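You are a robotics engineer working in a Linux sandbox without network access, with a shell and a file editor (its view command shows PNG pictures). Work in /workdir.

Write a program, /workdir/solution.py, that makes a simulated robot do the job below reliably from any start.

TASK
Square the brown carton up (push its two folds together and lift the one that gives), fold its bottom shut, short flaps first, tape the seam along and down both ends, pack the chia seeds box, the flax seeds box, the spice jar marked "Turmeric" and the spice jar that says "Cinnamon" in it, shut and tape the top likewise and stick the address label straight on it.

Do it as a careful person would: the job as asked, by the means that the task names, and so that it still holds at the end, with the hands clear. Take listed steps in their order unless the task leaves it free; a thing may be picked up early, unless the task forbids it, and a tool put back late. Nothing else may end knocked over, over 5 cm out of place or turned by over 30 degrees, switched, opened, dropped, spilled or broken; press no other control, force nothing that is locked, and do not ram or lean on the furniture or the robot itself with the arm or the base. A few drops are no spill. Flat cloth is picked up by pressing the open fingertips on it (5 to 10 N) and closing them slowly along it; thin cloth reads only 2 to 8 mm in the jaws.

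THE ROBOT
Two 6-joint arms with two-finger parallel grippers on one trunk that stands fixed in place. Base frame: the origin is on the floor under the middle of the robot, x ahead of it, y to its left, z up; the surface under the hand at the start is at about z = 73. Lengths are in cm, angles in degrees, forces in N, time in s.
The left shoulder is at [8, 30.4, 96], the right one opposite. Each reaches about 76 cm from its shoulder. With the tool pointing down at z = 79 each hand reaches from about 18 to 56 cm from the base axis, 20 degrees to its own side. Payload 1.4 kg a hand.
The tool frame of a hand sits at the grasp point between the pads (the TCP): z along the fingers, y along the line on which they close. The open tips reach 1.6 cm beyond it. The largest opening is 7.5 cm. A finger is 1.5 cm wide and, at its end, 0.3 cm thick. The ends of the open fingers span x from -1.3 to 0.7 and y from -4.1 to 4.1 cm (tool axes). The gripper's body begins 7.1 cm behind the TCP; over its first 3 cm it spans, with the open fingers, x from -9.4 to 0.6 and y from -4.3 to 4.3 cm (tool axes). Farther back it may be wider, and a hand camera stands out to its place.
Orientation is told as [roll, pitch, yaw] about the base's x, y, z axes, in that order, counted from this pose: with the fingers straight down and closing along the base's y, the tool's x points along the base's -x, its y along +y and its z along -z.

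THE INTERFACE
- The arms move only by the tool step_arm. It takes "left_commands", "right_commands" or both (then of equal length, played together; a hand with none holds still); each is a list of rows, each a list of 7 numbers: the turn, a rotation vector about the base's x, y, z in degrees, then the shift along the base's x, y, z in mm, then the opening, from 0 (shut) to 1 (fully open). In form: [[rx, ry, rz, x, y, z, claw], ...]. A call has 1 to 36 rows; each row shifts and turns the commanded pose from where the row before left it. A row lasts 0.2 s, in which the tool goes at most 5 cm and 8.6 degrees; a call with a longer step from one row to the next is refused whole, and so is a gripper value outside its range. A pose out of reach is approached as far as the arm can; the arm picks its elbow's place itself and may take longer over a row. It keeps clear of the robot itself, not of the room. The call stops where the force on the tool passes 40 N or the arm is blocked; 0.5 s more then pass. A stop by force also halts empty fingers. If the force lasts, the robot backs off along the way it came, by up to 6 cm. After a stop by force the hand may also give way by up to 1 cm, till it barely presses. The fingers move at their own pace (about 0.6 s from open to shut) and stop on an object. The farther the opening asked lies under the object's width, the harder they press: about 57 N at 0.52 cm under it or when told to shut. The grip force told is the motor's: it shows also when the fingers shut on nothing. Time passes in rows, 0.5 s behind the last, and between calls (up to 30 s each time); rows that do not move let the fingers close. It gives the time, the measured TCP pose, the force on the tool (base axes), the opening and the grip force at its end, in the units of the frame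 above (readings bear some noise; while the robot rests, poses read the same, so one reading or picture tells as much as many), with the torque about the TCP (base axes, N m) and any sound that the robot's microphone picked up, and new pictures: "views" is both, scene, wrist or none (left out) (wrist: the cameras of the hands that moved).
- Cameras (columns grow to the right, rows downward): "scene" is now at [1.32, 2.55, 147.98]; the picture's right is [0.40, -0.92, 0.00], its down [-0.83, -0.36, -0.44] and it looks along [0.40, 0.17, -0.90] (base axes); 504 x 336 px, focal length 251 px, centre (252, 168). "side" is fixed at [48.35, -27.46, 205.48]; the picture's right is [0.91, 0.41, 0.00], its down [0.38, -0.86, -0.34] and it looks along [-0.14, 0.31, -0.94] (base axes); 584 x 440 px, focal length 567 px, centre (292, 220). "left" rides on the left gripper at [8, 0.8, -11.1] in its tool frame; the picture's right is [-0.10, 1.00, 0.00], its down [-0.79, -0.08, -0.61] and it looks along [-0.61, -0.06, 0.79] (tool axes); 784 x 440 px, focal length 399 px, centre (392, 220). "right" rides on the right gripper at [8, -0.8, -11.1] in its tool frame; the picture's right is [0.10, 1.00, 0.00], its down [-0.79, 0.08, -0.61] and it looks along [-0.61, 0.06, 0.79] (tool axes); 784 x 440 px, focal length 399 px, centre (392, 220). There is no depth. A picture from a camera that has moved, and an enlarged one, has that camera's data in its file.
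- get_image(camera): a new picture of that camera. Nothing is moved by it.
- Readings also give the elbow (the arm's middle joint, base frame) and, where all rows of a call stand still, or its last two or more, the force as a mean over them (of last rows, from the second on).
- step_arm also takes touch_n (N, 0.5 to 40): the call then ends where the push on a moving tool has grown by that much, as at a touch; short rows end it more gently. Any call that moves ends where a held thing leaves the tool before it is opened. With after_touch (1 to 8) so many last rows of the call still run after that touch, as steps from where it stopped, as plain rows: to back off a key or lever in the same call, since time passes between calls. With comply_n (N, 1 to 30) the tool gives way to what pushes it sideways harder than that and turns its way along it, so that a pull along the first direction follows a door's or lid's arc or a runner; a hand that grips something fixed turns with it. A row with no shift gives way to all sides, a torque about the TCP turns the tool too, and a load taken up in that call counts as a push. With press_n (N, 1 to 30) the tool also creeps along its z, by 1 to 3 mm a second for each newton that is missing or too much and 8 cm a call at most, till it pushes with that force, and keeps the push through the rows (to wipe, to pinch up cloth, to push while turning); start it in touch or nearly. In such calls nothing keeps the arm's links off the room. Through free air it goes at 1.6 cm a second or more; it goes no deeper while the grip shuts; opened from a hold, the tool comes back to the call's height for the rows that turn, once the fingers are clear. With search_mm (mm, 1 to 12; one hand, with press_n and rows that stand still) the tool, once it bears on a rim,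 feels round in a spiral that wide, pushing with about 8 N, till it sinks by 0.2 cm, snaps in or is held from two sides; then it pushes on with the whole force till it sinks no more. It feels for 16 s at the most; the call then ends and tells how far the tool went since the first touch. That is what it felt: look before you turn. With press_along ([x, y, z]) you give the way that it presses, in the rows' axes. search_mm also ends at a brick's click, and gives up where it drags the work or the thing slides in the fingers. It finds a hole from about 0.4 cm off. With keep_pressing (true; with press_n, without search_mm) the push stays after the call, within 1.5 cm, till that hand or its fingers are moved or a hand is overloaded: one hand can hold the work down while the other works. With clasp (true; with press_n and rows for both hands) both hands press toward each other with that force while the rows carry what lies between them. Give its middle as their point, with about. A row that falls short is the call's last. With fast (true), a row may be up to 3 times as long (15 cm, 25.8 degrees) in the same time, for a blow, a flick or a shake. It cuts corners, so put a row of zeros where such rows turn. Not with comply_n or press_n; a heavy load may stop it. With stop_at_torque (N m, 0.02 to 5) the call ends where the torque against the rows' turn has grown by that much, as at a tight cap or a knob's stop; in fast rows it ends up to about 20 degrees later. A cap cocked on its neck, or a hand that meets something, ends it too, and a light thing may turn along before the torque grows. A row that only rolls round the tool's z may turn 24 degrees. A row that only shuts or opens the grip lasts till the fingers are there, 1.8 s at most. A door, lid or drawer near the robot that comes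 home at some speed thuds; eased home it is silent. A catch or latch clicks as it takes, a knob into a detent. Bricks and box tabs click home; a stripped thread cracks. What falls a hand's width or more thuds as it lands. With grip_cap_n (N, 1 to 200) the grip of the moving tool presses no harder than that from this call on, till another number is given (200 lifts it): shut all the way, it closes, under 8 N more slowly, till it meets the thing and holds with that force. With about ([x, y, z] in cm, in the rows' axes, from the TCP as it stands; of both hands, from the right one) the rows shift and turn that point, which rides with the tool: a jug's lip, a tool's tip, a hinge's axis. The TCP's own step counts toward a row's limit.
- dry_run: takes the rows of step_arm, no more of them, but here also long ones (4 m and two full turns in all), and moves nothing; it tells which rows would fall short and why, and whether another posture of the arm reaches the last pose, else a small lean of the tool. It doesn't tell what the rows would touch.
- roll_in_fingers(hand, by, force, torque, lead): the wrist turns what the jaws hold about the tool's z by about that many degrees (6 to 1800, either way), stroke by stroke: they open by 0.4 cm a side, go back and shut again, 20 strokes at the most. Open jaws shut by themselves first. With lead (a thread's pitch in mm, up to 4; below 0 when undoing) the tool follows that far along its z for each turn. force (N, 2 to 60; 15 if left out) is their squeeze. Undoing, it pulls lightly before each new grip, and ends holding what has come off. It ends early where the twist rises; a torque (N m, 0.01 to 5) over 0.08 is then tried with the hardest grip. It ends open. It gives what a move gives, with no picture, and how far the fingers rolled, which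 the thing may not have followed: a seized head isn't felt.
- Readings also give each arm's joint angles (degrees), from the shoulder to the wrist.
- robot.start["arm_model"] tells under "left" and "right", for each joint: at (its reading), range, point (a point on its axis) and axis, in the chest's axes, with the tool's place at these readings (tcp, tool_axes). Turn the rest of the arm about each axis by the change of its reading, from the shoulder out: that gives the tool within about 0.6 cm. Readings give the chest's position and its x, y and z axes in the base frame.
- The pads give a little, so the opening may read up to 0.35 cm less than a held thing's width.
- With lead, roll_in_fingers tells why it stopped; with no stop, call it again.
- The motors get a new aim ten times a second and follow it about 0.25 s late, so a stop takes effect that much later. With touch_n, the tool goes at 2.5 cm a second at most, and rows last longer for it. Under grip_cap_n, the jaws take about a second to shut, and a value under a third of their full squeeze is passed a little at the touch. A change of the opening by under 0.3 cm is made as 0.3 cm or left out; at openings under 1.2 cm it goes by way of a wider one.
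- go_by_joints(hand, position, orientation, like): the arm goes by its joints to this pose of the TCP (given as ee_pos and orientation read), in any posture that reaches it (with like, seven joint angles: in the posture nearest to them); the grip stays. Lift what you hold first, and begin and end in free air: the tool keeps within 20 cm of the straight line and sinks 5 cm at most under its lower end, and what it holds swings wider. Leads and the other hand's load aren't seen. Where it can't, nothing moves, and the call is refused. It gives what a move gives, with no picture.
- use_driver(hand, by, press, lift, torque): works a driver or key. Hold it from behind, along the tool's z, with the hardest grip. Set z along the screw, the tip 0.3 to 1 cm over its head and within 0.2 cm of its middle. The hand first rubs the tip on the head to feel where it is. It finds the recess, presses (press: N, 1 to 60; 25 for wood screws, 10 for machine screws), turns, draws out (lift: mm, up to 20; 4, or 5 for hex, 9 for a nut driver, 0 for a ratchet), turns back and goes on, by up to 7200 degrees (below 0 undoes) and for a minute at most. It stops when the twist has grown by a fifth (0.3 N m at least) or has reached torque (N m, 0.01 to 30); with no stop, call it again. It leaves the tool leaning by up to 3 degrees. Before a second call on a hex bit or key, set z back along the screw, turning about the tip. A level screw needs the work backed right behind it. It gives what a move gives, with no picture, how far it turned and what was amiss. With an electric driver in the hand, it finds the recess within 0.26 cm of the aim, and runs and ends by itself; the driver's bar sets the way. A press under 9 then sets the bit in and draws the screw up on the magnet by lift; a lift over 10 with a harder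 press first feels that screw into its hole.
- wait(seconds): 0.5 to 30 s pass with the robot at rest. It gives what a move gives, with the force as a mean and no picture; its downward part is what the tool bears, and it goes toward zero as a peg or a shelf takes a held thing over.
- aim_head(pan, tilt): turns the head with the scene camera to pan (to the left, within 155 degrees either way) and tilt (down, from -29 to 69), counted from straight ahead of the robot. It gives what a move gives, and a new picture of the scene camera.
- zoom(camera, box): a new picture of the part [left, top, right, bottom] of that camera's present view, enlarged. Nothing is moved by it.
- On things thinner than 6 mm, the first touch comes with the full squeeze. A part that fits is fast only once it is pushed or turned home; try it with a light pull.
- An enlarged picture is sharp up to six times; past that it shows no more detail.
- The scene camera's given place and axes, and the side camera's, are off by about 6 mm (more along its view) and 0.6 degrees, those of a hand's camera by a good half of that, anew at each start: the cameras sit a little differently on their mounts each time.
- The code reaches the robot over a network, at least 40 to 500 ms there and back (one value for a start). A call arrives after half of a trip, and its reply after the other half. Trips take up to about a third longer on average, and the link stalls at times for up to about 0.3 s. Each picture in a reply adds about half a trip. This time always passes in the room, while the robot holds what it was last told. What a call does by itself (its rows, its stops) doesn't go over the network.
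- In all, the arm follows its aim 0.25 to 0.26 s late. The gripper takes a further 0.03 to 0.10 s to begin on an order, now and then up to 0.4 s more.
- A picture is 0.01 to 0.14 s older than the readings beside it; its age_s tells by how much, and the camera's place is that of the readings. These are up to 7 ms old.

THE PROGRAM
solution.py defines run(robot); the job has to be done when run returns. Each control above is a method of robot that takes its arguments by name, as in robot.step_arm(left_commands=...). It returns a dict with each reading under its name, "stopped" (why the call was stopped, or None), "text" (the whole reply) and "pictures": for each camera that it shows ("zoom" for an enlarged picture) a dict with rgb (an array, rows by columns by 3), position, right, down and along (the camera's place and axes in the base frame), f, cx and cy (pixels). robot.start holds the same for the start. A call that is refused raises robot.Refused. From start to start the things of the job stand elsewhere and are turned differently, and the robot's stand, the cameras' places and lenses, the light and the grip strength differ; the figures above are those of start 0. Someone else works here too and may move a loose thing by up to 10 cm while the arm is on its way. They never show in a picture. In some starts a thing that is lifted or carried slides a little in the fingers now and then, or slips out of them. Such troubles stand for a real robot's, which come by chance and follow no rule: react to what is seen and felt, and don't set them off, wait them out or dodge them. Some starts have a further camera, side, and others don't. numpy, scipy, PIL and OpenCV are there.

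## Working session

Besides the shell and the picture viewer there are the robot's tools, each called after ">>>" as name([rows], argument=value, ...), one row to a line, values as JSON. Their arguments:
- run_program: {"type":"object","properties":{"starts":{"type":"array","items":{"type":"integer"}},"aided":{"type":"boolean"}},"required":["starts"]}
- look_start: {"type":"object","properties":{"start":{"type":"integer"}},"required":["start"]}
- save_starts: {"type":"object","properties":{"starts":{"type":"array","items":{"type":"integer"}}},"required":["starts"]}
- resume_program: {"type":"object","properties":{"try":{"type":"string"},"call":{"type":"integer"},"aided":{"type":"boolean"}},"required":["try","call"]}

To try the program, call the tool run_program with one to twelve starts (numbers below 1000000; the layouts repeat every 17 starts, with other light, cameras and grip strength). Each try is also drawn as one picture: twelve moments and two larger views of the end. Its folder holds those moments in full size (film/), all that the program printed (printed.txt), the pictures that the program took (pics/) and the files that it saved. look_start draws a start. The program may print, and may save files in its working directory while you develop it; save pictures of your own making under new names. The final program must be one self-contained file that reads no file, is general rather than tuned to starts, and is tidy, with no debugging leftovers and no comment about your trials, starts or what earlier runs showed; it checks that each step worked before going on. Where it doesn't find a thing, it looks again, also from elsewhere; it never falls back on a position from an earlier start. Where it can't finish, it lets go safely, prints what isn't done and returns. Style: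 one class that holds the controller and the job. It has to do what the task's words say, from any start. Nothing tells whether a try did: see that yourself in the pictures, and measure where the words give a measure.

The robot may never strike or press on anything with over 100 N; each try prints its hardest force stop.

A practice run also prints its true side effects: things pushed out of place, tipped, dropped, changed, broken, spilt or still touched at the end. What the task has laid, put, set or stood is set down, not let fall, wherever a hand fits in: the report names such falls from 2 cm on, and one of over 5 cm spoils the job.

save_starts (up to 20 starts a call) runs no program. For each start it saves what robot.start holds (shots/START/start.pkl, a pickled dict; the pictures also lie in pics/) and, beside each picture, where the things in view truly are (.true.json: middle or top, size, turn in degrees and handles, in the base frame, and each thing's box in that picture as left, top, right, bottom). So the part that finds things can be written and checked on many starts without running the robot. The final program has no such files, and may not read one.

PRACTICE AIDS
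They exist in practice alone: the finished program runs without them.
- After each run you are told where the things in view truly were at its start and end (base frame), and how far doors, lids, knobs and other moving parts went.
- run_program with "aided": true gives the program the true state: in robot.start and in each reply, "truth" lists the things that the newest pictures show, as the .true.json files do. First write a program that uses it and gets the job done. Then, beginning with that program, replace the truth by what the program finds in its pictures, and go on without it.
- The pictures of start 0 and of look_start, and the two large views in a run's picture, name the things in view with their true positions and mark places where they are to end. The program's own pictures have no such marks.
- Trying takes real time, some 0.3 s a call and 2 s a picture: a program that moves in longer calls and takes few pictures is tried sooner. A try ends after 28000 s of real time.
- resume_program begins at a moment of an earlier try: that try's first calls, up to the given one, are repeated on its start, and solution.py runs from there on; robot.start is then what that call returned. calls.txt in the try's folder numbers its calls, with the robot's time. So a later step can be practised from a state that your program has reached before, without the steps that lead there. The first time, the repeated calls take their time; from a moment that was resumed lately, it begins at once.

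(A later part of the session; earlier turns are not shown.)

```bash
cd /workdir && cat exp/e8.py exp/e12.py exp/e13.py exp/e14.py; python3 - <<'E'
import pickle
for s in (0,4,9,14):
    d=pickle.load(open(f'shots/{s}/start.pkl','rb'))
    print(s,d['chest position'],d['left_ee_pos'],d['left_orientation'],d['right_ee_pos'],d['right_orientation'],d['head pan, tilt'],{k:(round(v['f']),v['rgb'].shape[:2]) for k,v in d['pictures'].items()})
print([k for k in d]); print(d['arm_model']['left'])
E
```

```text
def run(robot):
    b=Bot(robot); b.tr=[]
    c=np.array([47.2,-14.4,73]); ya=math.radians(-86.3); e=np.array([math.cos(ya),math.sin(ya),0]); n=np.cross(Z,e)
    L=c-9*e; Rr=c+22*e; mid=c+6*e+[0,0,5]
    tip=lambda h: b.pose(h)[0]+1.6*b.pose(h)[1][:,2]
    R={'left':frame(unit(.25*e+.3*n-.92*Z),y=-n),'right':frame(-Z+.05*e,x=-e)}
    if R['left'][:,0]@e>0: R['left']=R['left']@np.diag([-1,-1,1])
    at=lambda h,T,F=(0,0,0):(T-1.6*R[h][:,2],R[h],np.array(F,float))
    def walls():
        b.call('get_image',camera='scene')
        print('   ',[(t['name'][13:],t.get('now',t['centre'])) for t in b.tr if t['name'].endswith(('left wall','carton'))])
    b.path({h:[(b.cmd[h][0]+6*Z,b.cmd[h][1])] for h in R})
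    S=L+9*e-11.1*n
    b.path({'left':[at('left',S+4*Z)],'right':[at('right',Rr+1.3*e+6*Z)]},grip={'right':1})
    for k in range(8):
        b.path({'left':[at('left',S+1.8*Z),at('left',S+.6*Z),at('left',S+.3*Z,-2*Z)]},step=.5,hold=2)
        t=tip('left'); print('probe n %.2f h %.2f'%((t-c)@n,t[2]-73))
        if t[2]-73<.8: break
        b.path({'left':[at('left',S+1.8*Z)]},step=.7); S=S-.2*n
    b.path({'left':[at('left',S+.3*Z,-12*Z)],'right':[at('right',Rr+1.3*e+.0*Z)]},hold=2,step=1); b.show('pin'); b.snap(mid)
    P0=Rr+.2*Z+.7*e
    for th in (2,6,10,15,20,28,36):
        t=math.radians(th)
        b.path({'right':[at('right',P0-13*(1-math.cos(t))*e+13*(math.sin(t)-.035)*Z,-6*e)]},step=.5,hold=2); b.show(f'arc {th}')
        walls()
    b.snap(mid)
    b.path({'right':[at('right',tip('right')+3*e)]},step=1,hold=4); walls()
    b.path({'left':[at('left',S+.2*Z),at('left',S-2*n+2*Z)]},hold=4); walls(); b.call('wait',seconds=10); walls()
def run(robot):
    b=Bot(robot); b.tr=[]
    c=np.array([47.2,-13.8,73]); ya=math.radians(-86.3); e=np.array([math.cos(ya),math.sin(ya),0]); n=np.cross(Z,e)
    L=c-9*e; mid=c+2*e+[0,0,5]
    tip=lambda h: b.pose(h)[0]+1.6*b.pose(h)[1][:,2]
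    R={h:b.cmd[h][1] for h in ('left','right')}
    at=lambda h,T,F=(0,0,0):(T-1.6*R[h][:,2],R[h],np.array(F,float))
    def walls():
        b.call('get_image',camera='scene'); b.carton()
    arc=lambda th,dz=-.5: L+19*e+13*(math.cos(math.radians(th))*e+math.sin(math.radians(th))*Z)+dz*Z
    b.path({'right':[at('right',arc(42),-5*e)]},step=1,hold=1); walls()
    b.path({'right':[at('right',arc(30),-3*e),at('right',arc(18)+1*e)]},step=1,hold=1); walls()
    S=L+10*e-12*n
    b.path({'left':[at('left',tip('left')),at('left',S+1.5*Z)]},step=1)
    R['left']=rot(e,23)@R['left']; print(R['left'][:,2])
    S=L+10*e-10.5*n
    b.path({'left':[at('left',S-2*n+1.5*Z),at('left',S+1.3*Z),at('left',S+.4*Z),at('left',S+.4*Z,-12*Z)]},step=1,hold=1); b.show('pin')
    b.path({'right':[at('right',arc(th),-3*e) for th in range(20,61,5)]},step=1,hold=1); b.show('60'); walls()
    b.path({'right':[at('right',arc(th,-1),-3*e) for th in range(65,91,5)]},step=1,hold=1); b.show('90'); walls(); b.snap(mid)
    for top in (105,111):
        b.path({'right':[at('right',arc(th,-1),-3*e) for th in (95,100,top)]},step=1,hold=2); b.show(str(top)); walls()
        b.path({'right':[at('right',arc(th,-1)) for th in (100,90,80)]},step=1,hold=2); walls()
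    b.snap(mid)
    b.path({'left':[at('left',S+.4*Z),at('left',S-3*n+3*Z)]},step=1,hold=1); walls(); b.save()
def run(robot):
    b=Bot(robot); b.tr=[]
    c=np.array([47.3,-13.5,73]); ya=math.radians(-84); e=np.array([math.cos(ya),math.sin(ya),0]); n=np.cross(Z,e)
    L=c-9*e; mid=c+2*e+[0,0,5]
    tip=lambda h: b.pose(h)[0]+1.6*b.pose(h)[1][:,2]
    R={h:b.cmd[h][1] for h in ('left','right')}
    at=lambda h,T,F=(0,0,0):(T-1.6*R[h][:,2],R[h],np.array(F,float))
    def walls(tag=''):
        b.call('get_image',camera='scene'); print(tag,[t['now'] for t in b.tr if t['name'].endswith('right wall')],b.force('right'),b.last['clock'])
    arc=lambda th,dz=-.5: L+19*e+13*(math.cos(math.radians(th))*e+math.sin(math.radians(th))*Z)+dz*Z
    def back(top):
        b.path({'right':[at('right',arc(th,-1.5)) for th in range(top,29,-10)]+[at('right',arc(25,-1.5)+1.5*e)]},step=2.5,hold=2); walls('   rest')
    def fwd(top):
        b.path({'right':[at('right',arc(th,-1.5),-2*e) for th in range(30,top+1,10)]},step=2.5,hold=2); walls('at')
    back(100)
    for top,w in ((90,10),(90,30),(90,60),(110,0),(110,10),(110,60),(120,0),(120,10),(120,30)):
        fwd(top)
        while w>0: b.call('wait',seconds=min(30,w)); w-=30
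        back(top)
    b.call('wait',seconds=30); walls('later'); b.call('wait',seconds=30); walls('later'); b.save()
def run(robot):
    b=Bot(robot); b.tr=[]
    c=np.array([47.3,-13.3,73]); ya=math.radians(-83); e=np.array([math.cos(ya),math.sin(ya),0]); n=np.cross(Z,e)
    tip=lambda h: tipof(b,h)
    R={h:b.cmd[h][1] for h in ('left','right')}
    at=lambda h,T,F=(0,0,0):(T-1.6*R[h][:,2],R[h],np.array(F,float))
    S=tip('left')
    b.path({'left':[at('left',S+.2*Z),at('left',S-4*n+3*Z),at('left',S-6*n+16*Z)],'right':[at('right',tip('right')+k*Z) for k in (0,5,12)]},step=2,grip={'right':0})
    sg={'left':-1,'right':1}; H=list(sg)
    for h in H: R[h]=frame(-sg[h]*.62*e-.78*Z+.15*n,x=-n)@rot(Z,15*sg[h])
    A=c-3.5*n+6.85*Z; d=.5; F=6
    def two(pts,gap,F): return {h:[at(h,P+sg[h]*((9.33+gap)*e+d*rot(e,-t)@Z),-sg[h]*F*e) for P,t in pts] for h in H}
    b.path(two([(A+10*Z-9*n,0),(A+10*Z,0),(A,0)],2,0),hold=1)
    b.path(two([(A,0)],.25,0),step=.7); b.path(two([(A,0)],.25,F),hold=2); walls(b,'axle')
    arm=lambda t: rot(e,-t)@(-15.15*n+6.85*Z)
    e=-Y; n=X
    P0=np.array([44,-14,73.])
    b.path(two([(A+.5*Z,0),(P0+arm(0)+.5*Z,0)],.25,F),step=1.5,hold=1); walls(b,'back')
    b.path(two([(P0+arm(t)-.3*Z,t) for t in range(0,51,10)],.25,F),step=1,hold=1); walls(b,'50')
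    P1=np.array([32,-14,73.])
    b.path(two([(P0+arm(50)+1.5*Z,50),(P1+arm(50)+1.5*Z,50)],.25,F),step=1.5,hold=1); walls(b,'carried')
    b.path(two([(P1+arm(t)-.3*Z,t) for t in range(50,91,10)],.25,F),step=1,hold=1); walls(b,'90')
    P=P1+arm(90)
    b.path(two([(P,90)],.25,0),hold=1); b.path(two([(P,90)],2.5,0),hold=1); walls(b,'free'); b.save()
0 [-0.01, 0.01, 95.99] [28.66, 36.22, 102.4] [0.2, 0.1, -0.4] [27.15, 2.67, 95.66] [-0.3, -0.1, 0.3] [23.3, 64.0] {'scene': (251, (336, 504)), 'right': (399, (440, 784)), 'left': (399, (440, 784)), 'side': (567, (440, 584))}
4 [-0.0, -0.01, 96.0] [23.31, 49.56, 101.61] [1.0, -0.1, 0.2] [26.49, -6.46, 98.02] [-0.1, 0.1, 0.2] [-8.1, 62.0] {'scene': (256, (336, 504)), 'right': (399, (440, 784)), 'left': (399, (440, 784)), 'side': (519, (440, 584))}
9 [0.02, -0.0, 95.99] [31.34, 11.32, 95.93] [-0.4, 0.0, -0.1] [27.64, -18.52, 100.99] [-0.1, 0.6, 0.0] [-1.2, 61.6] {'scene': (243, (336, 504)), 'right': (399, (440, 784)), 'left': (399, (440, 784)), 'side': (398, (440, 584))}
14 [-0.0, -0.01, 96.0] [28.88, 42.06, 96.64] [0.6, 0.1, 0.0] [28.41, -17.38, 98.92] [-0.4, 0.8, -0.1] [-3.0, 60.4] {'scene': (197, (336, 504)), 'right': (399, (440, 784)), 'left': (399, (440, 784)), 'side': (483, (440, 584))}
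['stopped', 'text', 'clock', 'left_ee_pos', 'left_orientation', 'left_contact_force', 'left_ft_torque', 'left_gripper_width', 'left_grasp_force', 'left_joint angles', 'left_elbow', 'right_ee_pos', 'right_orientation', 'right_contact_force', 'right_ft_torque', 'right_gripper_width', 'right_grasp_force', 'right_joint angles', 'right_elbow', 'chest position', 'chest axes', 'head pan, tilt', 'pictures', 'arm_model']
{'at': [-23.5, 5.69, 0.0, 101.73, 72.47, 90.6, -23.52], 'range': [[-148.0, 173.0], [-88.0, 118.0], [0.0, 0.0], [2.0, 175.0], [-88.0, 88.0], [2.0, 178.0], [-118.0, 118.0]], 'point': [[6.0, 30.0, -4.09], [7.84, 30.8, 0.0], [7.84, 30.8, 0.0], [10.23, 31.84, 26.27], [33.32, 41.88, 24.66], [36.95, 43.46, 17.27], [33.32, 41.92, 13.73]], 'axis': [[0.0, 0.0, -1.0], [-0.3988, 0.9171, 0.0], [0.0, 0.0, 0.0], [-0.3988, 0.9171, 0.0], [-0.3988, 0.9171, 0.0], [0.9171, 0.3988, 0.0019], [0.0024, -0.0104, 0.9999]], 'slides': [False, False, False, False, False, False, False], 'tcp': [28.89, 42.06, 0.64], 'tool_axes': [[-1.0, 0.0003, 0.0024], [0.0003, 0.9999, 0.0104], [-0.0024, 0.0104, -0.9999]]}
```

```bash
mkdir -p /workdir/src && cd /workdir && cat > src/a_geometry.py <<'E'
"""Squares up a flat carton, tapes its bottom, packs it, tapes its top and labels it.

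Lengths are in cm, angles in degrees and forces in N. Poses are 4 x 4 matrices in the base frame.
"""
import copy
import itertools
import math

import cv2
import numpy as np
from scipy.optimize import least_squares
from scipy.spatial.transform import Rotation

X, Y, Z = np.eye(3)
SIDE = {'left': 1, 'right': -1}
OTHER = {'left': 'right', 'right': 'left'}
TABLE = 73.0

# ---------------------------------------------------------------- the arms

LOWER = np.array([-148., -88, 2, -88, 2, -118])
UPPER = np.array([173., 118, 175, 88, 178, 118])
STIFFNESS = np.array([80., 80, 80, 10, 10, 10]) * 100 * math.pi / 180  # N cm per degree
DOWN = np.diag([-1., 1, -1])
FULL_OPENING = 7.5
TIP = 1.6  # from the TCP to the fingers' ends

# Balls that fill a finger (x, z, radius; the tip first) and the rest of a hand (x, y, z, radius).
FINGER_BALLS = np.array([
    (-.55, 1.45, .15), (.45, 1.45, .15), (-1.6, .3, .3), (.3, .3, .35), (-2.6, -.9, .45), (.1, -.9, .5),
    (-3.7, -2.1, .6), (-.2, -2.3, .8), (-4.9, -3.4, .8), (-.7, -4.2, 1.3), (-6.6, -5.1, 1.), (-.8, -5.8, 1.4),
    (-8.4, -6.2, 1.1), (-3.4, -4.8, 1.4), (-5.3, -5.7, 1.4)])
HAND_BALLS = np.array(
    [(x, y, -7.4, 1.3) for x in (-8.1, -5.6, -3.2, -.7) for y in (-3, 0, 3)]
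    + [(-4.4, 0, -11, 3.), (-4.4, 0, -14, 3.), (-8, 0, -10, 1.6)]
    + [(x, 0, -12.3, .6) for x in (0, 2, 4, 6)] + [(8.6, 0, -12, 1.9)])


class Trouble(Exception):
    """A step did not work out."""


def unit(v):
    v = np.asarray(v, float)
    return v / np.linalg.norm(v, axis=-1, keepdims=True)


def sin(angle):
    return np.sin(np.radians(angle))


def cos(angle):
    return np.cos(np.radians(angle))


def wrap(angle, period=360):
    return (angle + period / 2) % period - period / 2


def pose(rotation=np.eye(3), position=(0, 0, 0)):
    rotation, position = np.asarray(rotation, float), np.asarray(position, float)
    result = np.zeros(np.broadcast_shapes(rotation.shape[:-2], position.shape[:-1]) + (4, 4))
    result[..., :3, :3], result[..., :3, 3], result[..., 3, 3] = rotation, position, 1
    return result


def shift(offset):
    return pose(position=offset)


def spin(vector):
    """The rotation matrices of rotation vectors."""
    vector = np.asarray(vector, float)
    return Rotation.from_rotvec(vector.reshape(-1, 3), degrees=True).as_matrix().reshape(vector.shape + (3,))


def turn(axis, angle, about=(0, 0, 0)):
    rotation = spin(np.multiply.outer(angle, axis))
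    return pose(rotation, about - rotation @ np.asarray(about, float))


def standing(x, y, yaw, z=TABLE):
    return shift(np.stack(np.broadcast_arrays(x, y, z), -1)) @ turn(Z, yaw)


def yaw_of(frame):
    return np.degrees(np.arctan2(frame[..., 1, 0], frame[..., 0, 0]))


def apply(frame, points):
    """Points (n, 3) or one point, taken from a frame (or many) to its parent."""
    points = np.asarray(points, float)
    if points.ndim == 1:
        return frame[..., :3, :3] @ points + frame[..., :3, 3]
    return points @ np.swapaxes(frame[..., :3, :3], -1, -2) + frame[..., None, :3, 3]


def between(first, second):
    """The rotation vectors that turn the first poses into the second."""
    change = second[..., :3, :3] @ np.swapaxes(first[..., :3, :3], -1, -2)
    return Rotation.from_matrix(change.reshape(-1, 3, 3)).as_rotvec(degrees=True).reshape(change.shape[:-1])


def tool(along, camera_side, tip):
    """The pose of a hand whose fingers point along a direction and end at a point."""
    z = unit(along)
    y = unit(np.cross(z, camera_side))
    return pose(np.stack(np.broadcast_arrays(np.cross(y, z), y, z), -1), tip - TIP * z)


def grid(*ranges):
    """All combinations of the values, as one array for each range."""
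    return [values.ravel() for values in np.meshgrid(*ranges, indexing='ij')]


def forward(hand, angles):
    """The tool's pose, and a point on each joint's axis and the axis itself."""
    side = SIDE[hand]
    q1, q2, q3, q4, q5, q6 = np.moveaxis(np.asarray(angles, float), -1, 0)[..., None]
    out = cos(q1) * X - side * sin(q1) * Y
    across = np.cross(Z, out)

    def pitched(angle):
        return cos(angle) * out + sin(angle) * Z

    base = np.array([6, 30 * side, 96]) + 0 * out
    shoulder = base + 2 * out
    elbow = shoulder + 26.4 * pitched(90 - q2)
    wrist = elbow + 24.5 * pitched(90 - q2 - q3) + 6 * pitched(180 - q2 - q3)
    link, up = pitched(90 - q2 - q3 - q4), pitched(180 - q2 - q3 - q4)
    swivel = wrist + 7.4 * link
    z = sin(q5) * link - side * cos(q5) * across
    x = -cos(q6) * up + side * sin(q6) * np.cross(z, up)
    frame = pose(np.stack([x, np.cross(z, x), z], -1), swivel + 16.63 * z + 4.4 * x)
    points = np.stack([base, shoulder, elbow, wrist, swivel, swivel], -2)
    axes = np.stack([-side * Z + 0 * out, across, across, across, side * up, -side * z], -2)
    return frame, points, axes


def inverse(hand, frame):
    """Joint angles for tool poses, and by how many cm the arm could still stretch."""
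    side = SIDE[hand]
    x, z = frame[..., :3, 0], frame[..., :3, 2]
    swivel = frame[..., :3, 3] - 16.63 * z - 4.4 * x - (6, 30 * side, 96)
    out = unit(swivel * (1, 1, 0))
    across = np.cross(Z, out)
    sideways = (z * across).sum(-1)
    link = unit(z - across * sideways[..., None] + 1e-9 * out)
    wrist = swivel - 7.4 * link
    radius, height = (wrist * out).sum(-1) - 2, wrist[..., 2]
    span, forearm = np.hypot(radius, height), math.hypot(24.5, 6)
    upper = np.arctan2(height, radius) + np.arccos(np.clip((26.4**2 + span**2 - forearm**2) / (52.8 * span), -1, 1))
    lower = np.arctan2(height - 26.4 * np.sin(upper), radius - 26.4 * np.cos(upper)) - math.atan2(6, 24.5)
    under = np.cross(across, link)
    angles = np.degrees(np.stack([
        -side * np.arctan2(out[..., 1], out[..., 0]), math.pi / 2 - upper, upper - lower,
        lower - np.arctan2(link[..., 2], (link * out).sum(-1)),
        math.pi / 2 + side * np.arcsin(np.clip(sideways, -1, 1)),
        -side * np.arctan2((x * np.cross(z, under)).sum(-1), (x * under).sum(-1))], -1))
    angles[..., 3] = wrap(angles[..., 3])
    return angles, 26.4 + forearm - span


def joint_torques(hand, angles, wrench):
    """The joints' torques (N cm) for a force and a torque about the TCP."""
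    frame, points, axes = forward(hand, angles)
    lever = frame[..., None, :3, 3] - points
    return (axes * (np.cross(lever, wrench[..., None, :3]) + wrench[..., None, 3:])).sum(-1)


def own_weight(hand, angles):
    """The torques (N m) of the arm's weight on its joints."""
    frame, points, axes = forward(hand, angles)
    centres = np.stack([points[..., 1:3, :].mean(-2), points[..., 2:4, :].mean(-2), points[..., 3:5, :].mean(-2),
                        apply(frame, (-3.5, 0, -10))], -2)
    borne = np.array([[0, 0, 0, 0], [1, 1, 1, 1], [0, 1, 1, 1], [0, 0, 1, 1], [0, 0, 0, 1], [0, 0, 0, 1]])
    lever = (borne * (.144, .096, .07, .085))[..., None] * (centres[..., None, :, :] - points[..., None, :])
    return (axes * np.cross(lever.sum(-2), -Z)).sum(-1)


def arm_balls(hand, angles, opening, load):
    """Centres and radii of balls that fill an arm: fingertips first, then hand, load and links."""
    frame, points, axes = forward(hand, angles)
    local = [(x, side * (opening / 2 + r), z, r) for x, z, r in FINGER_BALLS for side in (1, -1)]
    local = np.vstack([local, HAND_BALLS, load])
    shoulder, elbow, wrist, swivel = (points[..., k, :] for k in (1, 2, 3, 4))
    crook = elbow + unit(np.cross(wrist - elbow, axes[..., 1, :]) + .245 * (wrist - elbow)) * 5
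    links = [swivel, swivel + 5 * SIDE[hand] * axes[..., 4, :]]
    links += [wrist + (crook - wrist) * t for t in (0, .2, .4, .6, .8, 1)]
    links += [elbow + (shoulder - elbow) * t for t in (0, .25, .5, .75)]
    radii = [3.6, 4, 4.2, 4.2, 4.2, 4.2, 4.4, 4.8, 5.5, 4.6, 4.6, 4.8]
    return np.concatenate([apply(frame, local[:, :3]), np.stack(links, -2)], -2), np.r_[local[:, 3], radii]


def box(frame, low, high):
    """A box as (pose of its centre, half sizes)."""
    low, high = np.asarray(low, float), np.asarray(high, float)
    return frame @ shift((low + high) / 2), abs(high - low) / 2


def box_distance(points, solid):
    frame, half = solid
    beyond = abs((points - frame[:3, 3]) @ frame[:3, :3]) - half
    return np.linalg.norm(np.maximum(beyond, 0), axis=-1) + np.minimum(beyond.max(-1), 0)


def corners(solid):
    return apply(solid[0], np.array(list(itertools.product((-1, 1), repeat=3))) * solid[1])


# ---------------------------------------------------------------- pictures

def project(picture, points):
    """Column and row at which points show, counted from the first pixel's centre."""
    offset = np.asarray(points, float) - picture['position']
    depth = offset @ picture['along']
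    return np.stack([picture['cx'] - .5 + picture['f'] * (offset @ picture['right']) / depth,
                     picture['cy'] - .5 + picture['f'] * (offset @ picture['down']) / depth], -1)


def rays(picture, pixels):
    pixels = (np.asarray(pixels, float) + .5 - (picture['cx'], picture['cy'])) / picture['f']
    return picture['along'] + pixels[..., :1] * picture['right'] + pixels[..., 1:] * picture['down']


def on_level(picture, pixels, height):
    """The points at a height that show at these pixels."""
    ray = rays(picture, pixels)
    return picture['position'] + ray * ((height - picture['position'][2]) / ray[..., 2])[..., None]


def camera_pose(picture):
    return pose(np.stack([picture['right'], picture['down'], picture['along']], -1), picture['position'])


def seen_from(picture, frame):
    return dict(picture, right=frame[:3, 0], down=frame[:3, 1], along=frame[:3, 2], position=frame[:3, 3])


def sample(image, pixels):
    pixels = pixels.astype(np.float32)
    return cv2.remap(image, pixels[..., 0], pixels[..., 1], cv2.INTER_LINEAR)


E
cat > src/c_control.py <<'E'
class CartonPacker:
    """Controls the two arms and does the job."""

    def __init__(self, robot):
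        self.robot = robot
        self.reading = robot.start
        self.random = np.random.default_rng(0)
        self.heard = ''
        # What the calibration finds: joint offsets, the joints' give under load and the base's shift.
        self.errors = {hand: np.zeros(12) for hand in SIDE}
        self.head_error = np.eye(4)
        self.head = None
        # What each arm was last told: as the controller knows it, and as pose and wrench in the room.
        self.told = {hand: self.read_pose(hand) for hand in SIDE}
        self.aim = {hand: (self.hand_pose(hand), np.zeros(6)) for hand in SIDE}
        self.opening = {hand: self.reading[hand + '_gripper_width'] for hand in SIDE}
        self.load = {hand: None for hand in SIDE}
        # Obstacles by name, each a list of boxes.
        self.solids = {
            'table': [box(np.eye(4), (10, -120, 50), (150, 120, TABLE))],
            'robot': [box(np.eye(4), (-30, -45, 80), (14, 45, 88)), box(np.eye(4), (-14, -5, 88), (0, 5, 145)),
                      box(np.eye(4), (-14, -11, 139), (7, 11, 160))],
            'room': [box(np.eye(4), (-30, 68, 50), (150, 120, 200)), box(np.eye(4), (80, -120, 50), (150, 120, 200))],
            'unknown': [box(np.eye(4), (10, -120, 50), (150, 120, 83)), box(np.eye(4), (62, -12, 50), (99, 60, 105))]}
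        self.carton = None
        self.things = {}

    # ------------------------------------------------------------ readings and kinematics

    def call(self, name, **arguments):
        reply = getattr(self.robot, name)(**arguments)
        if 'left_ee_pos' in reply:
            self.reading = reply
        self.heard += ''.join(line for line in reply['text'].splitlines() if line.startswith('heard'))
        return reply

    def read_pose(self, hand):
        rotation = Rotation.from_euler('xyz', self.reading[hand + '_orientation'], degrees=True).as_matrix()
        return pose(rotation @ DOWN, self.reading[hand + '_ee_pos'])

    @staticmethod
    def joint_error(hand, angles, errors):
        return errors[:6] + np.r_[0, errors[6:9], 0, 0] * own_weight(hand, angles)

    def hand_angles(self, hand):
        angles = inverse(hand, self.read_pose(hand))[0]
        return angles + self.joint_error(hand, angles, self.errors[hand])

    def pose_at(self, hand, angles):
        return shift(self.errors[hand][9:]) @ forward(hand, angles)[0]

    def hand_pose(self, hand):
        """Where the hand truly is."""
        return self.pose_at(hand, self.hand_angles(hand))

    def fingertip(self, hand):
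        return apply(self.hand_pose(hand), TIP * Z)

    def width(self, hand):
        return self.reading[hand + '_gripper_width']

    def solve(self, hand, frames):
        """True joint angles for poses, and their margin to the limits and to full stretch in degrees."""
        angles, slack = inverse(hand, shift(-self.errors[hand][9:]) @ frames)
        read = angles - self.errors[hand][:6]
        margin = np.minimum(read - LOWER - (0, 0, 0, 0, 6, 0), UPPER - (0, 0, 0, 0, 6, 0) - read).min(-1)
        return angles, np.minimum(margin, 8 * slack)

    def aimed_angles(self, hand):
        return self.solve(hand, self.aim[hand][0])[0]

    # ------------------------------------------------------------ keeping clear

    def balls(self, hand, angles=None, opening=None):
        angles = self.aimed_angles(hand) if angles is None else angles
        opening = self.opening[hand] if opening is None else opening
        load = self.load[hand]['balls'] if self.load[hand] else np.zeros((0, 4))
        centres, radii = arm_balls(hand, angles, opening, load)
        return centres + self.errors[hand][9:], radii

    def obstacles(self, without=()):
        solids = dict(self.solids)
        if self.carton:
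            solids.update({name: [panel] for name, panel in carton_panels(self.carton).items()})
        return [solid for name, group in solids.items() if name not in without for solid in group]

    def clearance(self, hand, angles, obstacles, opening=None, tips=0, other=None):
        """The room around an arm in each posture; so many balls from each fingertip up do not count.

        other holds the other arm's balls, as it stands if left out; () leaves that arm out.
        """
        centres, radii = self.balls(hand, angles, opening)
        centres, radii = centres[..., 2 * tips:, :], radii[2 * tips:]
        room = np.full(centres.shape[:-2], 9.)
        flat = centres.reshape(-1, 3)
        low, high = flat.min(0) - 9, flat.max(0) + 9
        for solid in obstacles:
            extent = corners(solid)
            if (extent.max(0) > low).all() and (extent.min(0) < high).all():
                room = np.minimum(room, (box_distance(centres[..., :-1, :], solid) - radii[:-1]).min(-1))
        other = self.balls(OTHER[hand]) if other is None else other
        own = (centres[..., -3:, :], radii[-3:] - 1)
        pairs = [(centres[..., :-12, :], radii[:-12], *own)] + ([(centres, radii, *other)] if other else [])
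        for mine, my_radii, theirs, their_radii in pairs:
            square = ((mine**2).sum(-1)[..., :, None] + (theirs**2).sum(-1)[..., None, :]
                      - 2 * mine @ np.swapaxes(theirs, -1, -2))
            gaps = np.sqrt(np.maximum(square, 0)) - my_radii[:, None] - their_radii
            room = np.minimum(room, gaps.min((-1, -2)) - .5)
        return room

    def rate(self, hand, candidates, obstacles, **options):
        """How comfortably the arm passes each row of poses: below 0 it cannot, 1 is ample."""
        angles, margin = self.solve(hand, candidates)
        jump = abs(np.diff(angles, axis=1)).max((1, 2), initial=0)
        rating = np.minimum(np.minimum((margin.min(1) - 1) / 8, (100 - jump) / 20), 1.)
        hopeful = np.flatnonzero(rating > -.5)
        for part in np.array_split(hopeful, len(hopeful) * candidates.shape[1] // 1500 + 1):
            if len(part):
                room = self.clearance(hand, angles[part], obstacles, **options).min(1)
                rating[part] = np.minimum(rating[part], room / 1.2)
        return rating

    def choose(self, what, rating, cost=0, least=-.15):
        """The index of the best of the rated ways to do something."""
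        best = int(np.argmax(np.where(rating > least, rating - cost, rating - 1000)))
        if rating[best] <= least:
            raise Trouble('found no way to ' + what)
        return best

    def plan(self, hand, start, goal, obstacles):
        """Joint angles at the corners of a free way (two trees of postures grown towards each other)."""
        weights = np.array([.7, .7, .6, .4, .35, .25])
        ends = np.array([start, goal])
        end_room = self.clearance(hand, ends, obstacles) - .25

        def free(a, b):
            steps = int(np.linalg.norm((b - a) * weights) / 1.2) + 2
            way = a + (b - a) * np.linspace(0, 1, steps)[:, None]
            from_ends = np.linalg.norm((way[:, None] - ends) * weights, axis=-1)
            needed = np.minimum((end_room + .12 * np.maximum(from_ends - 2, 0)).min(1), 2.5)
            return (self.clearance(hand, way, obstacles) >= needed).all()

        way = [start, goal] if free(start, goal) else None
        trees = [[[start]], [[goal]]]
        low, high = LOWER + self.errors[hand][:6] + 8, UPPER + self.errors[hand][:6] - 8
        for attempt in range(1500):
            if way:
                break
            grown, met = trees[attempt % 2], trees[1 - attempt % 2]
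            spread = self.random.uniform(8, 50)
            wish = start + (goal - start) * self.random.uniform() + self.random.normal(0, spread, 6) + (0, -10, 0, 0, 0, 0)
            wish = np.clip(wish, low + (0, 0, 15, 0, 8, 0), high - (0, 0, 0, 0, 8, 0))
            branch = min(grown, key=lambda b: np.linalg.norm((b[-1] - wish) * weights))
            wish = branch[-1] + (wish - branch[-1]) * min(1, 35 / np.linalg.norm((wish - branch[-1]) * weights))
            if free(branch[-1], wish):
                grown.append(branch + [wish])
                for twig in sorted(met, key=lambda b: np.linalg.norm((b[-1] - wish) * weights))[:2]:
                    if free(wish, twig[-1]):
                        way = (grown[-1] + twig[::-1])[::-1 if attempt % 2 else 1]
                        break
        if not way:
            raise Trouble(f'found no free way for the {hand} arm')
        for _ in range(12 if len(way) > 2 else 0):
            a, b = np.sort(self.random.uniform(-.5, len(way) - .5, 2)).clip(0, len(way) - 1)
            first, last = (way[int(t)] + (way[math.ceil(t)] - way[int(t)]) * (t % 1) for t in (a, b))
            if math.ceil(b) - int(a) > 1 and free(first, last):
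                way = way[:math.ceil(a)] + [first, last] + way[int(b) + 1:]
        return way

    # ------------------------------------------------------------ moving

    def follow(self, ways, step=2., hold=1, openings=None, **options):
        """Leads hands through waypoints, each a pose or (pose, wrench that the hand exerts about its TCP).

        The joints are soft, so a wrench is made by aiming each joint as far beyond its place as it will give.
        """
        traces = {hand: [self.aim[hand]] for hand in ways}
        for waypoints in zip(*ways.values()):
            legs, count = {}, 1
            for hand, waypoint in zip(ways, waypoints):
                first, pushed = traces[hand][-1]
                last, push = waypoint if isinstance(waypoint, tuple) else (waypoint, np.zeros(6))
                turned, moved = between(first, last), last[:3, 3] - first[:3, 3]
                legs[hand] = first, pushed, turned, moved, push - pushed
                effort = np.linalg.norm((push - pushed) * (1, 1, 1, .05, .05, .05))
                count = max(count, math.ceil(np.linalg.norm(moved) / step + effort / 2.5 - 1e-6),
                            math.ceil(np.linalg.norm(turned) / min(7, 3 + 2 * step) + effort / 5 - 1e-6))
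            for hand, (first, pushed, turned, moved, more) in legs.items():
                traces[hand] += [(pose(spin(turned * t) @ first[:3, :3], first[:3, 3] + moved * t), pushed + more * t)
                                 for t in np.arange(1, count + 1) / count]
        self.opening.update(openings or {})
        targets = {hand: self.commands(hand, trace[1:] + trace[-1:] * hold) for hand, trace in traces.items()}
        reply = self.send(targets, options)
        self.aim.update({hand: trace[-1] for hand, trace in traces.items()})
        return reply

    def commands(self, hand, trace):
        """The poses to tell the controller so that the hand takes the poses and exerts the wrenches."""
        frames, wrenches = np.array([t[0] for t in trace]), np.array([t[1] for t in trace])
        angles, margin = self.solve(hand, frames)
        if margin.min() < -10:
            raise Trouble(f'the {hand} arm cannot reach that far')
        if self.load[hand]:
            lift = self.load[hand]['weight'] * Z
            wrenches[:, :3] += lift
            wrenches[:, 3:] += np.cross(frames[:, :3, :3] @ self.load[hand]['centre'], lift)
        angles = angles + joint_torques(hand, angles, wrenches) / STIFFNESS \
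            - self.joint_error(hand, angles, self.errors[hand])
        return forward(hand, np.clip(angles, LOWER + (.5, .5, 16, .5, 2, .5), UPPER - (.5, .5, .5, .5, 2, .5)))[0]

    def send(self, targets, options):
        """Turns the poses into rows and plays them."""
        moves = {}
        for hand, frames in targets.items():
            before = np.concatenate([self.told[hand][None], frames[:-1]])
            moves[hand] = np.hstack([between(before, frames), 10 * (frames - before)[:, :3, 3]])
        splits = np.max([np.maximum(np.linalg.norm(move[:, :3], axis=1) / 8.4, np.linalg.norm(move[:, 3:], axis=1) / 49)
                         for move in moves.values()], 0).astype(int) + 1
        rows = {hand: [[*row, min(1., self.opening[hand] / FULL_OPENING)]
                       for row in np.repeat(move / splits[:, None], splits, 0).round(5).tolist()]
                for hand, move in moves.items()}
        total = int(splits.sum())
        for part in np.array_split(np.arange(total), math.ceil(total / 36)):
            reply = self.call('step_arm', **{hand + '_commands': rows[hand][part[0]:part[-1] + 1] for hand in rows},
                              **options)
            if reply['stopped'] or 'out of reach' in reply['text']:
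                for hand in rows:
                    self.told[hand], self.aim[hand] = self.read_pose(hand), (self.hand_pose(hand), np.zeros(6))
                raise Trouble('an arm was stopped: ' + str(reply['stopped'] or 'out of reach'))
        self.told.update({hand: frames[-1] for hand, frames in targets.items()})
        return reply

    def move(self, hand, *waypoints, opening=None, **options):
        return self.follow({hand: waypoints}, openings=None if opening is None else {hand: opening}, **options)

    def grip(self, hand, opening, hold=3, **options):
        return self.move(hand, self.aim[hand], opening=opening, hold=hold, **options)

    def travel(self, hand, goal, opening=None, without=(), **options):
        """Takes a hand to a pose round all that is in its way."""
        if opening is not None and abs(opening - self.opening[hand]) > .05:
            self.grip(hand, opening, hold=1)
        angles = self.solve(hand, goal)[0]
        way = self.plan(hand, self.aimed_angles(hand), angles, self.obstacles(without))
        frames = []
        for a, b in zip(way, way[1:]):
            fine = self.pose_at(hand, a + (b - a) * np.linspace(0, 1, 12)[:, None])
            count = max(np.linalg.norm(np.diff(fine[:, :3, 3], axis=0), axis=1).sum() / 3.4,
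                        np.linalg.norm(between(fine[:-1], fine[1:]), axis=1).sum() / 6, abs(b - a).max() / 7)
            if count > .01:
                speeds = np.r_[.5, np.ones(math.ceil(count) - 1), .5]
                frames += list(self.pose_at(hand, a + (b - a) * (np.cumsum(speeds) / speeds.sum())[:, None]))
        return self.move(hand, *frames, goal, step=4.5, **options)

    def park(self, *hands):
        for hand in hands or SIDE:
            goal = standing(20, 55 * SIDE[hand], 60 * SIDE[hand], 100) @ pose(DOWN)
            if not np.allclose(goal, self.aim[hand][0], atol=.01):
                self.travel(hand, goal, hold=0)

E
cat > src/d_capture.py <<'E'
    def photo(self, points, scale=3):
        """An enlarged picture of the head camera that shows the points, put together from tiles."""
        height, width = self.head['rgb'].shape[:2]
        size, tile = np.array([width, height]), np.array([width, height]) // scale
        pixels = project(self.head, points)
        low, high = np.clip(pixels.min(0) - 2, 0, size), np.clip(pixels.max(0) + 2, 0, size)
        counts = np.maximum(np.ceil((high - low - 2) / (tile - 2)), 1).astype(int)
        extent = np.minimum(counts * (tile - 2) + 2, size)
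        origin = np.clip((low + high - extent) / 2, 0, size - extent).astype(int)
        picture = dict(self.head, rgb=np.zeros((*(extent[::-1] * scale), 3), np.uint8), f=self.head['f'] * scale,
                       cx=(self.head['cx'] - origin[0]) * scale, cy=(self.head['cy'] - origin[1]) * scale)
        for index in itertools.product(*map(range, counts)):
            corner = origin + np.minimum(index * (tile - 2), extent - tile)
            part = self.call('zoom', camera='scene', box=[*corner.tolist(), *(corner + tile).tolist()])
            part = part['pictures']['zoom']
            k = picture['f'] / part['f']
            warp = [[k, 0, picture['cx'] - .5 - k * (part['cx'] - .5)], [0, k, picture['cy'] - .5 - k * (part['cy'] - .5)]]
            cv2.warpAffine(np.ascontiguousarray(part['rgb']), np.array(warp), picture['rgb'].shape[1::-1],
                           picture['rgb'], borderMode=cv2.BORDER_TRANSPARENT)
        return seen_from(picture, camera_pose(picture) @ self.head_error)

    def overview(self):
        return self.photo(corners(box(np.eye(4), (17, -72, TABLE), (72, 54, TABLE + 4))))

    def hand_views(self, hand, target, count=8):
        """Pictures of the table around a point from the hand's camera in many different postures."""
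        n = 6000
        along = unit(self.random.uniform((-.1, -1.2, -1), (1.3, 1.2, -1), (n, 3)))
        tips = target + self.random.uniform((-20, -16, 14), (8, 16, 27), (n, 3))
        frames = tool(along, self.random.normal(size=(n, 3)) * (1, 1, 0), tips)
        eye, gaze = apply(frames, (8, 0, -11)), frames[:, :3, :3] @ unit((-.45, 0, .9))
        spot = eye + gaze * ((TABLE - eye[:, 2]) / np.minimum(gaze[:, 2], -.1))[:, None]
        frames = frames[(gaze[:, 2] < -.68) & (np.linalg.norm(spot - target, axis=1) < 10) & (eye[:, 2] > 94)]
        angles, margin = self.solve(hand, frames)
        angles = angles[margin > 8]
        angles = angles[self.clearance(hand, angles, self.obstacles()) > 3.5]
        chosen = [0]
        while len(chosen) < count:
            apart = np.linalg.norm((angles[:, None] - angles[chosen]) * (1, 1, 1, 1, 1, .5), axis=-1)
            chosen.append(int(apart.min(1).argmax()))
        views = []
        while chosen:
            nearest = min(chosen, key=lambda k: abs(angles[k] - self.aimed_angles(hand)).max())
            chosen.remove(nearest)
            reply = self.travel(hand, self.pose_at(hand, angles[nearest]), FULL_OPENING, hold=2, views='wrist')
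            views.append(dict(reply['pictures'][hand], hand=hand, read=self.read_pose(hand)))
        self.park(hand)
        return views

E
python3 - <<'E'
exec(open('/workdir/src/a_geometry.py').read())
import importlib.util,sys; sys.path.insert(0,'/workdir'); import lib
q=np.array([30,20,100,40,60,-50.])
for h in SIDE:
    T,P,A=forward(h,q); p,R,ax,pt=lib.chain(h,q); print(abs(T[:3,3]-p).max(),abs(T[:3,:3]-R).max(),abs(A-ax).max(),inverse(h,T),own_weight(h,q).round(2),lib.grav(h,q))
T,P,A=forward('left',[0,0,90,0,90,0]); print(arm_balls('left',[0,0,90,0,90,0.],0,np.zeros((0,4)))[0][-12:])
E
```

```text
7.105427357601002e-15 2.636779683484747e-16 2.220446049250313e-16 (array([ 30.,  20., 100.,  40.,  60., -50.]), np.float64(13.933602338139636)) [ 0.    8.27  5.35  0.43  0.22 -0.  ] [ 0.    8.24  5.33  0.44  0.18 -0.  ]
7.105427357601002e-15 2.636779683484747e-16 2.220446049250313e-16 (array([ 30.,  20., 100.,  40.,  60., -50.]), np.float64(13.933602338139636)) [ 0.    8.27  5.35  0.43  0.22 -0.  ] [ 0.    8.24  5.33  0.44  0.18 -0.  ]
[[ 39.9  30.  128.4]
 [ 39.9  30.  133.4]
 [ 32.5  30.  128.4]
 [ 27.6  30.  128.2]
 [ 22.7  30.  128. ]
 [ 17.8  30.  127.8]
 [ 12.9  30.  127.6]
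 [  8.   30.  127.4]
 [  8.   30.  122.4]
 [  8.   30.  115.8]
 [  8.   30.  109.2]
 [  8.   30.  102.6]]
```

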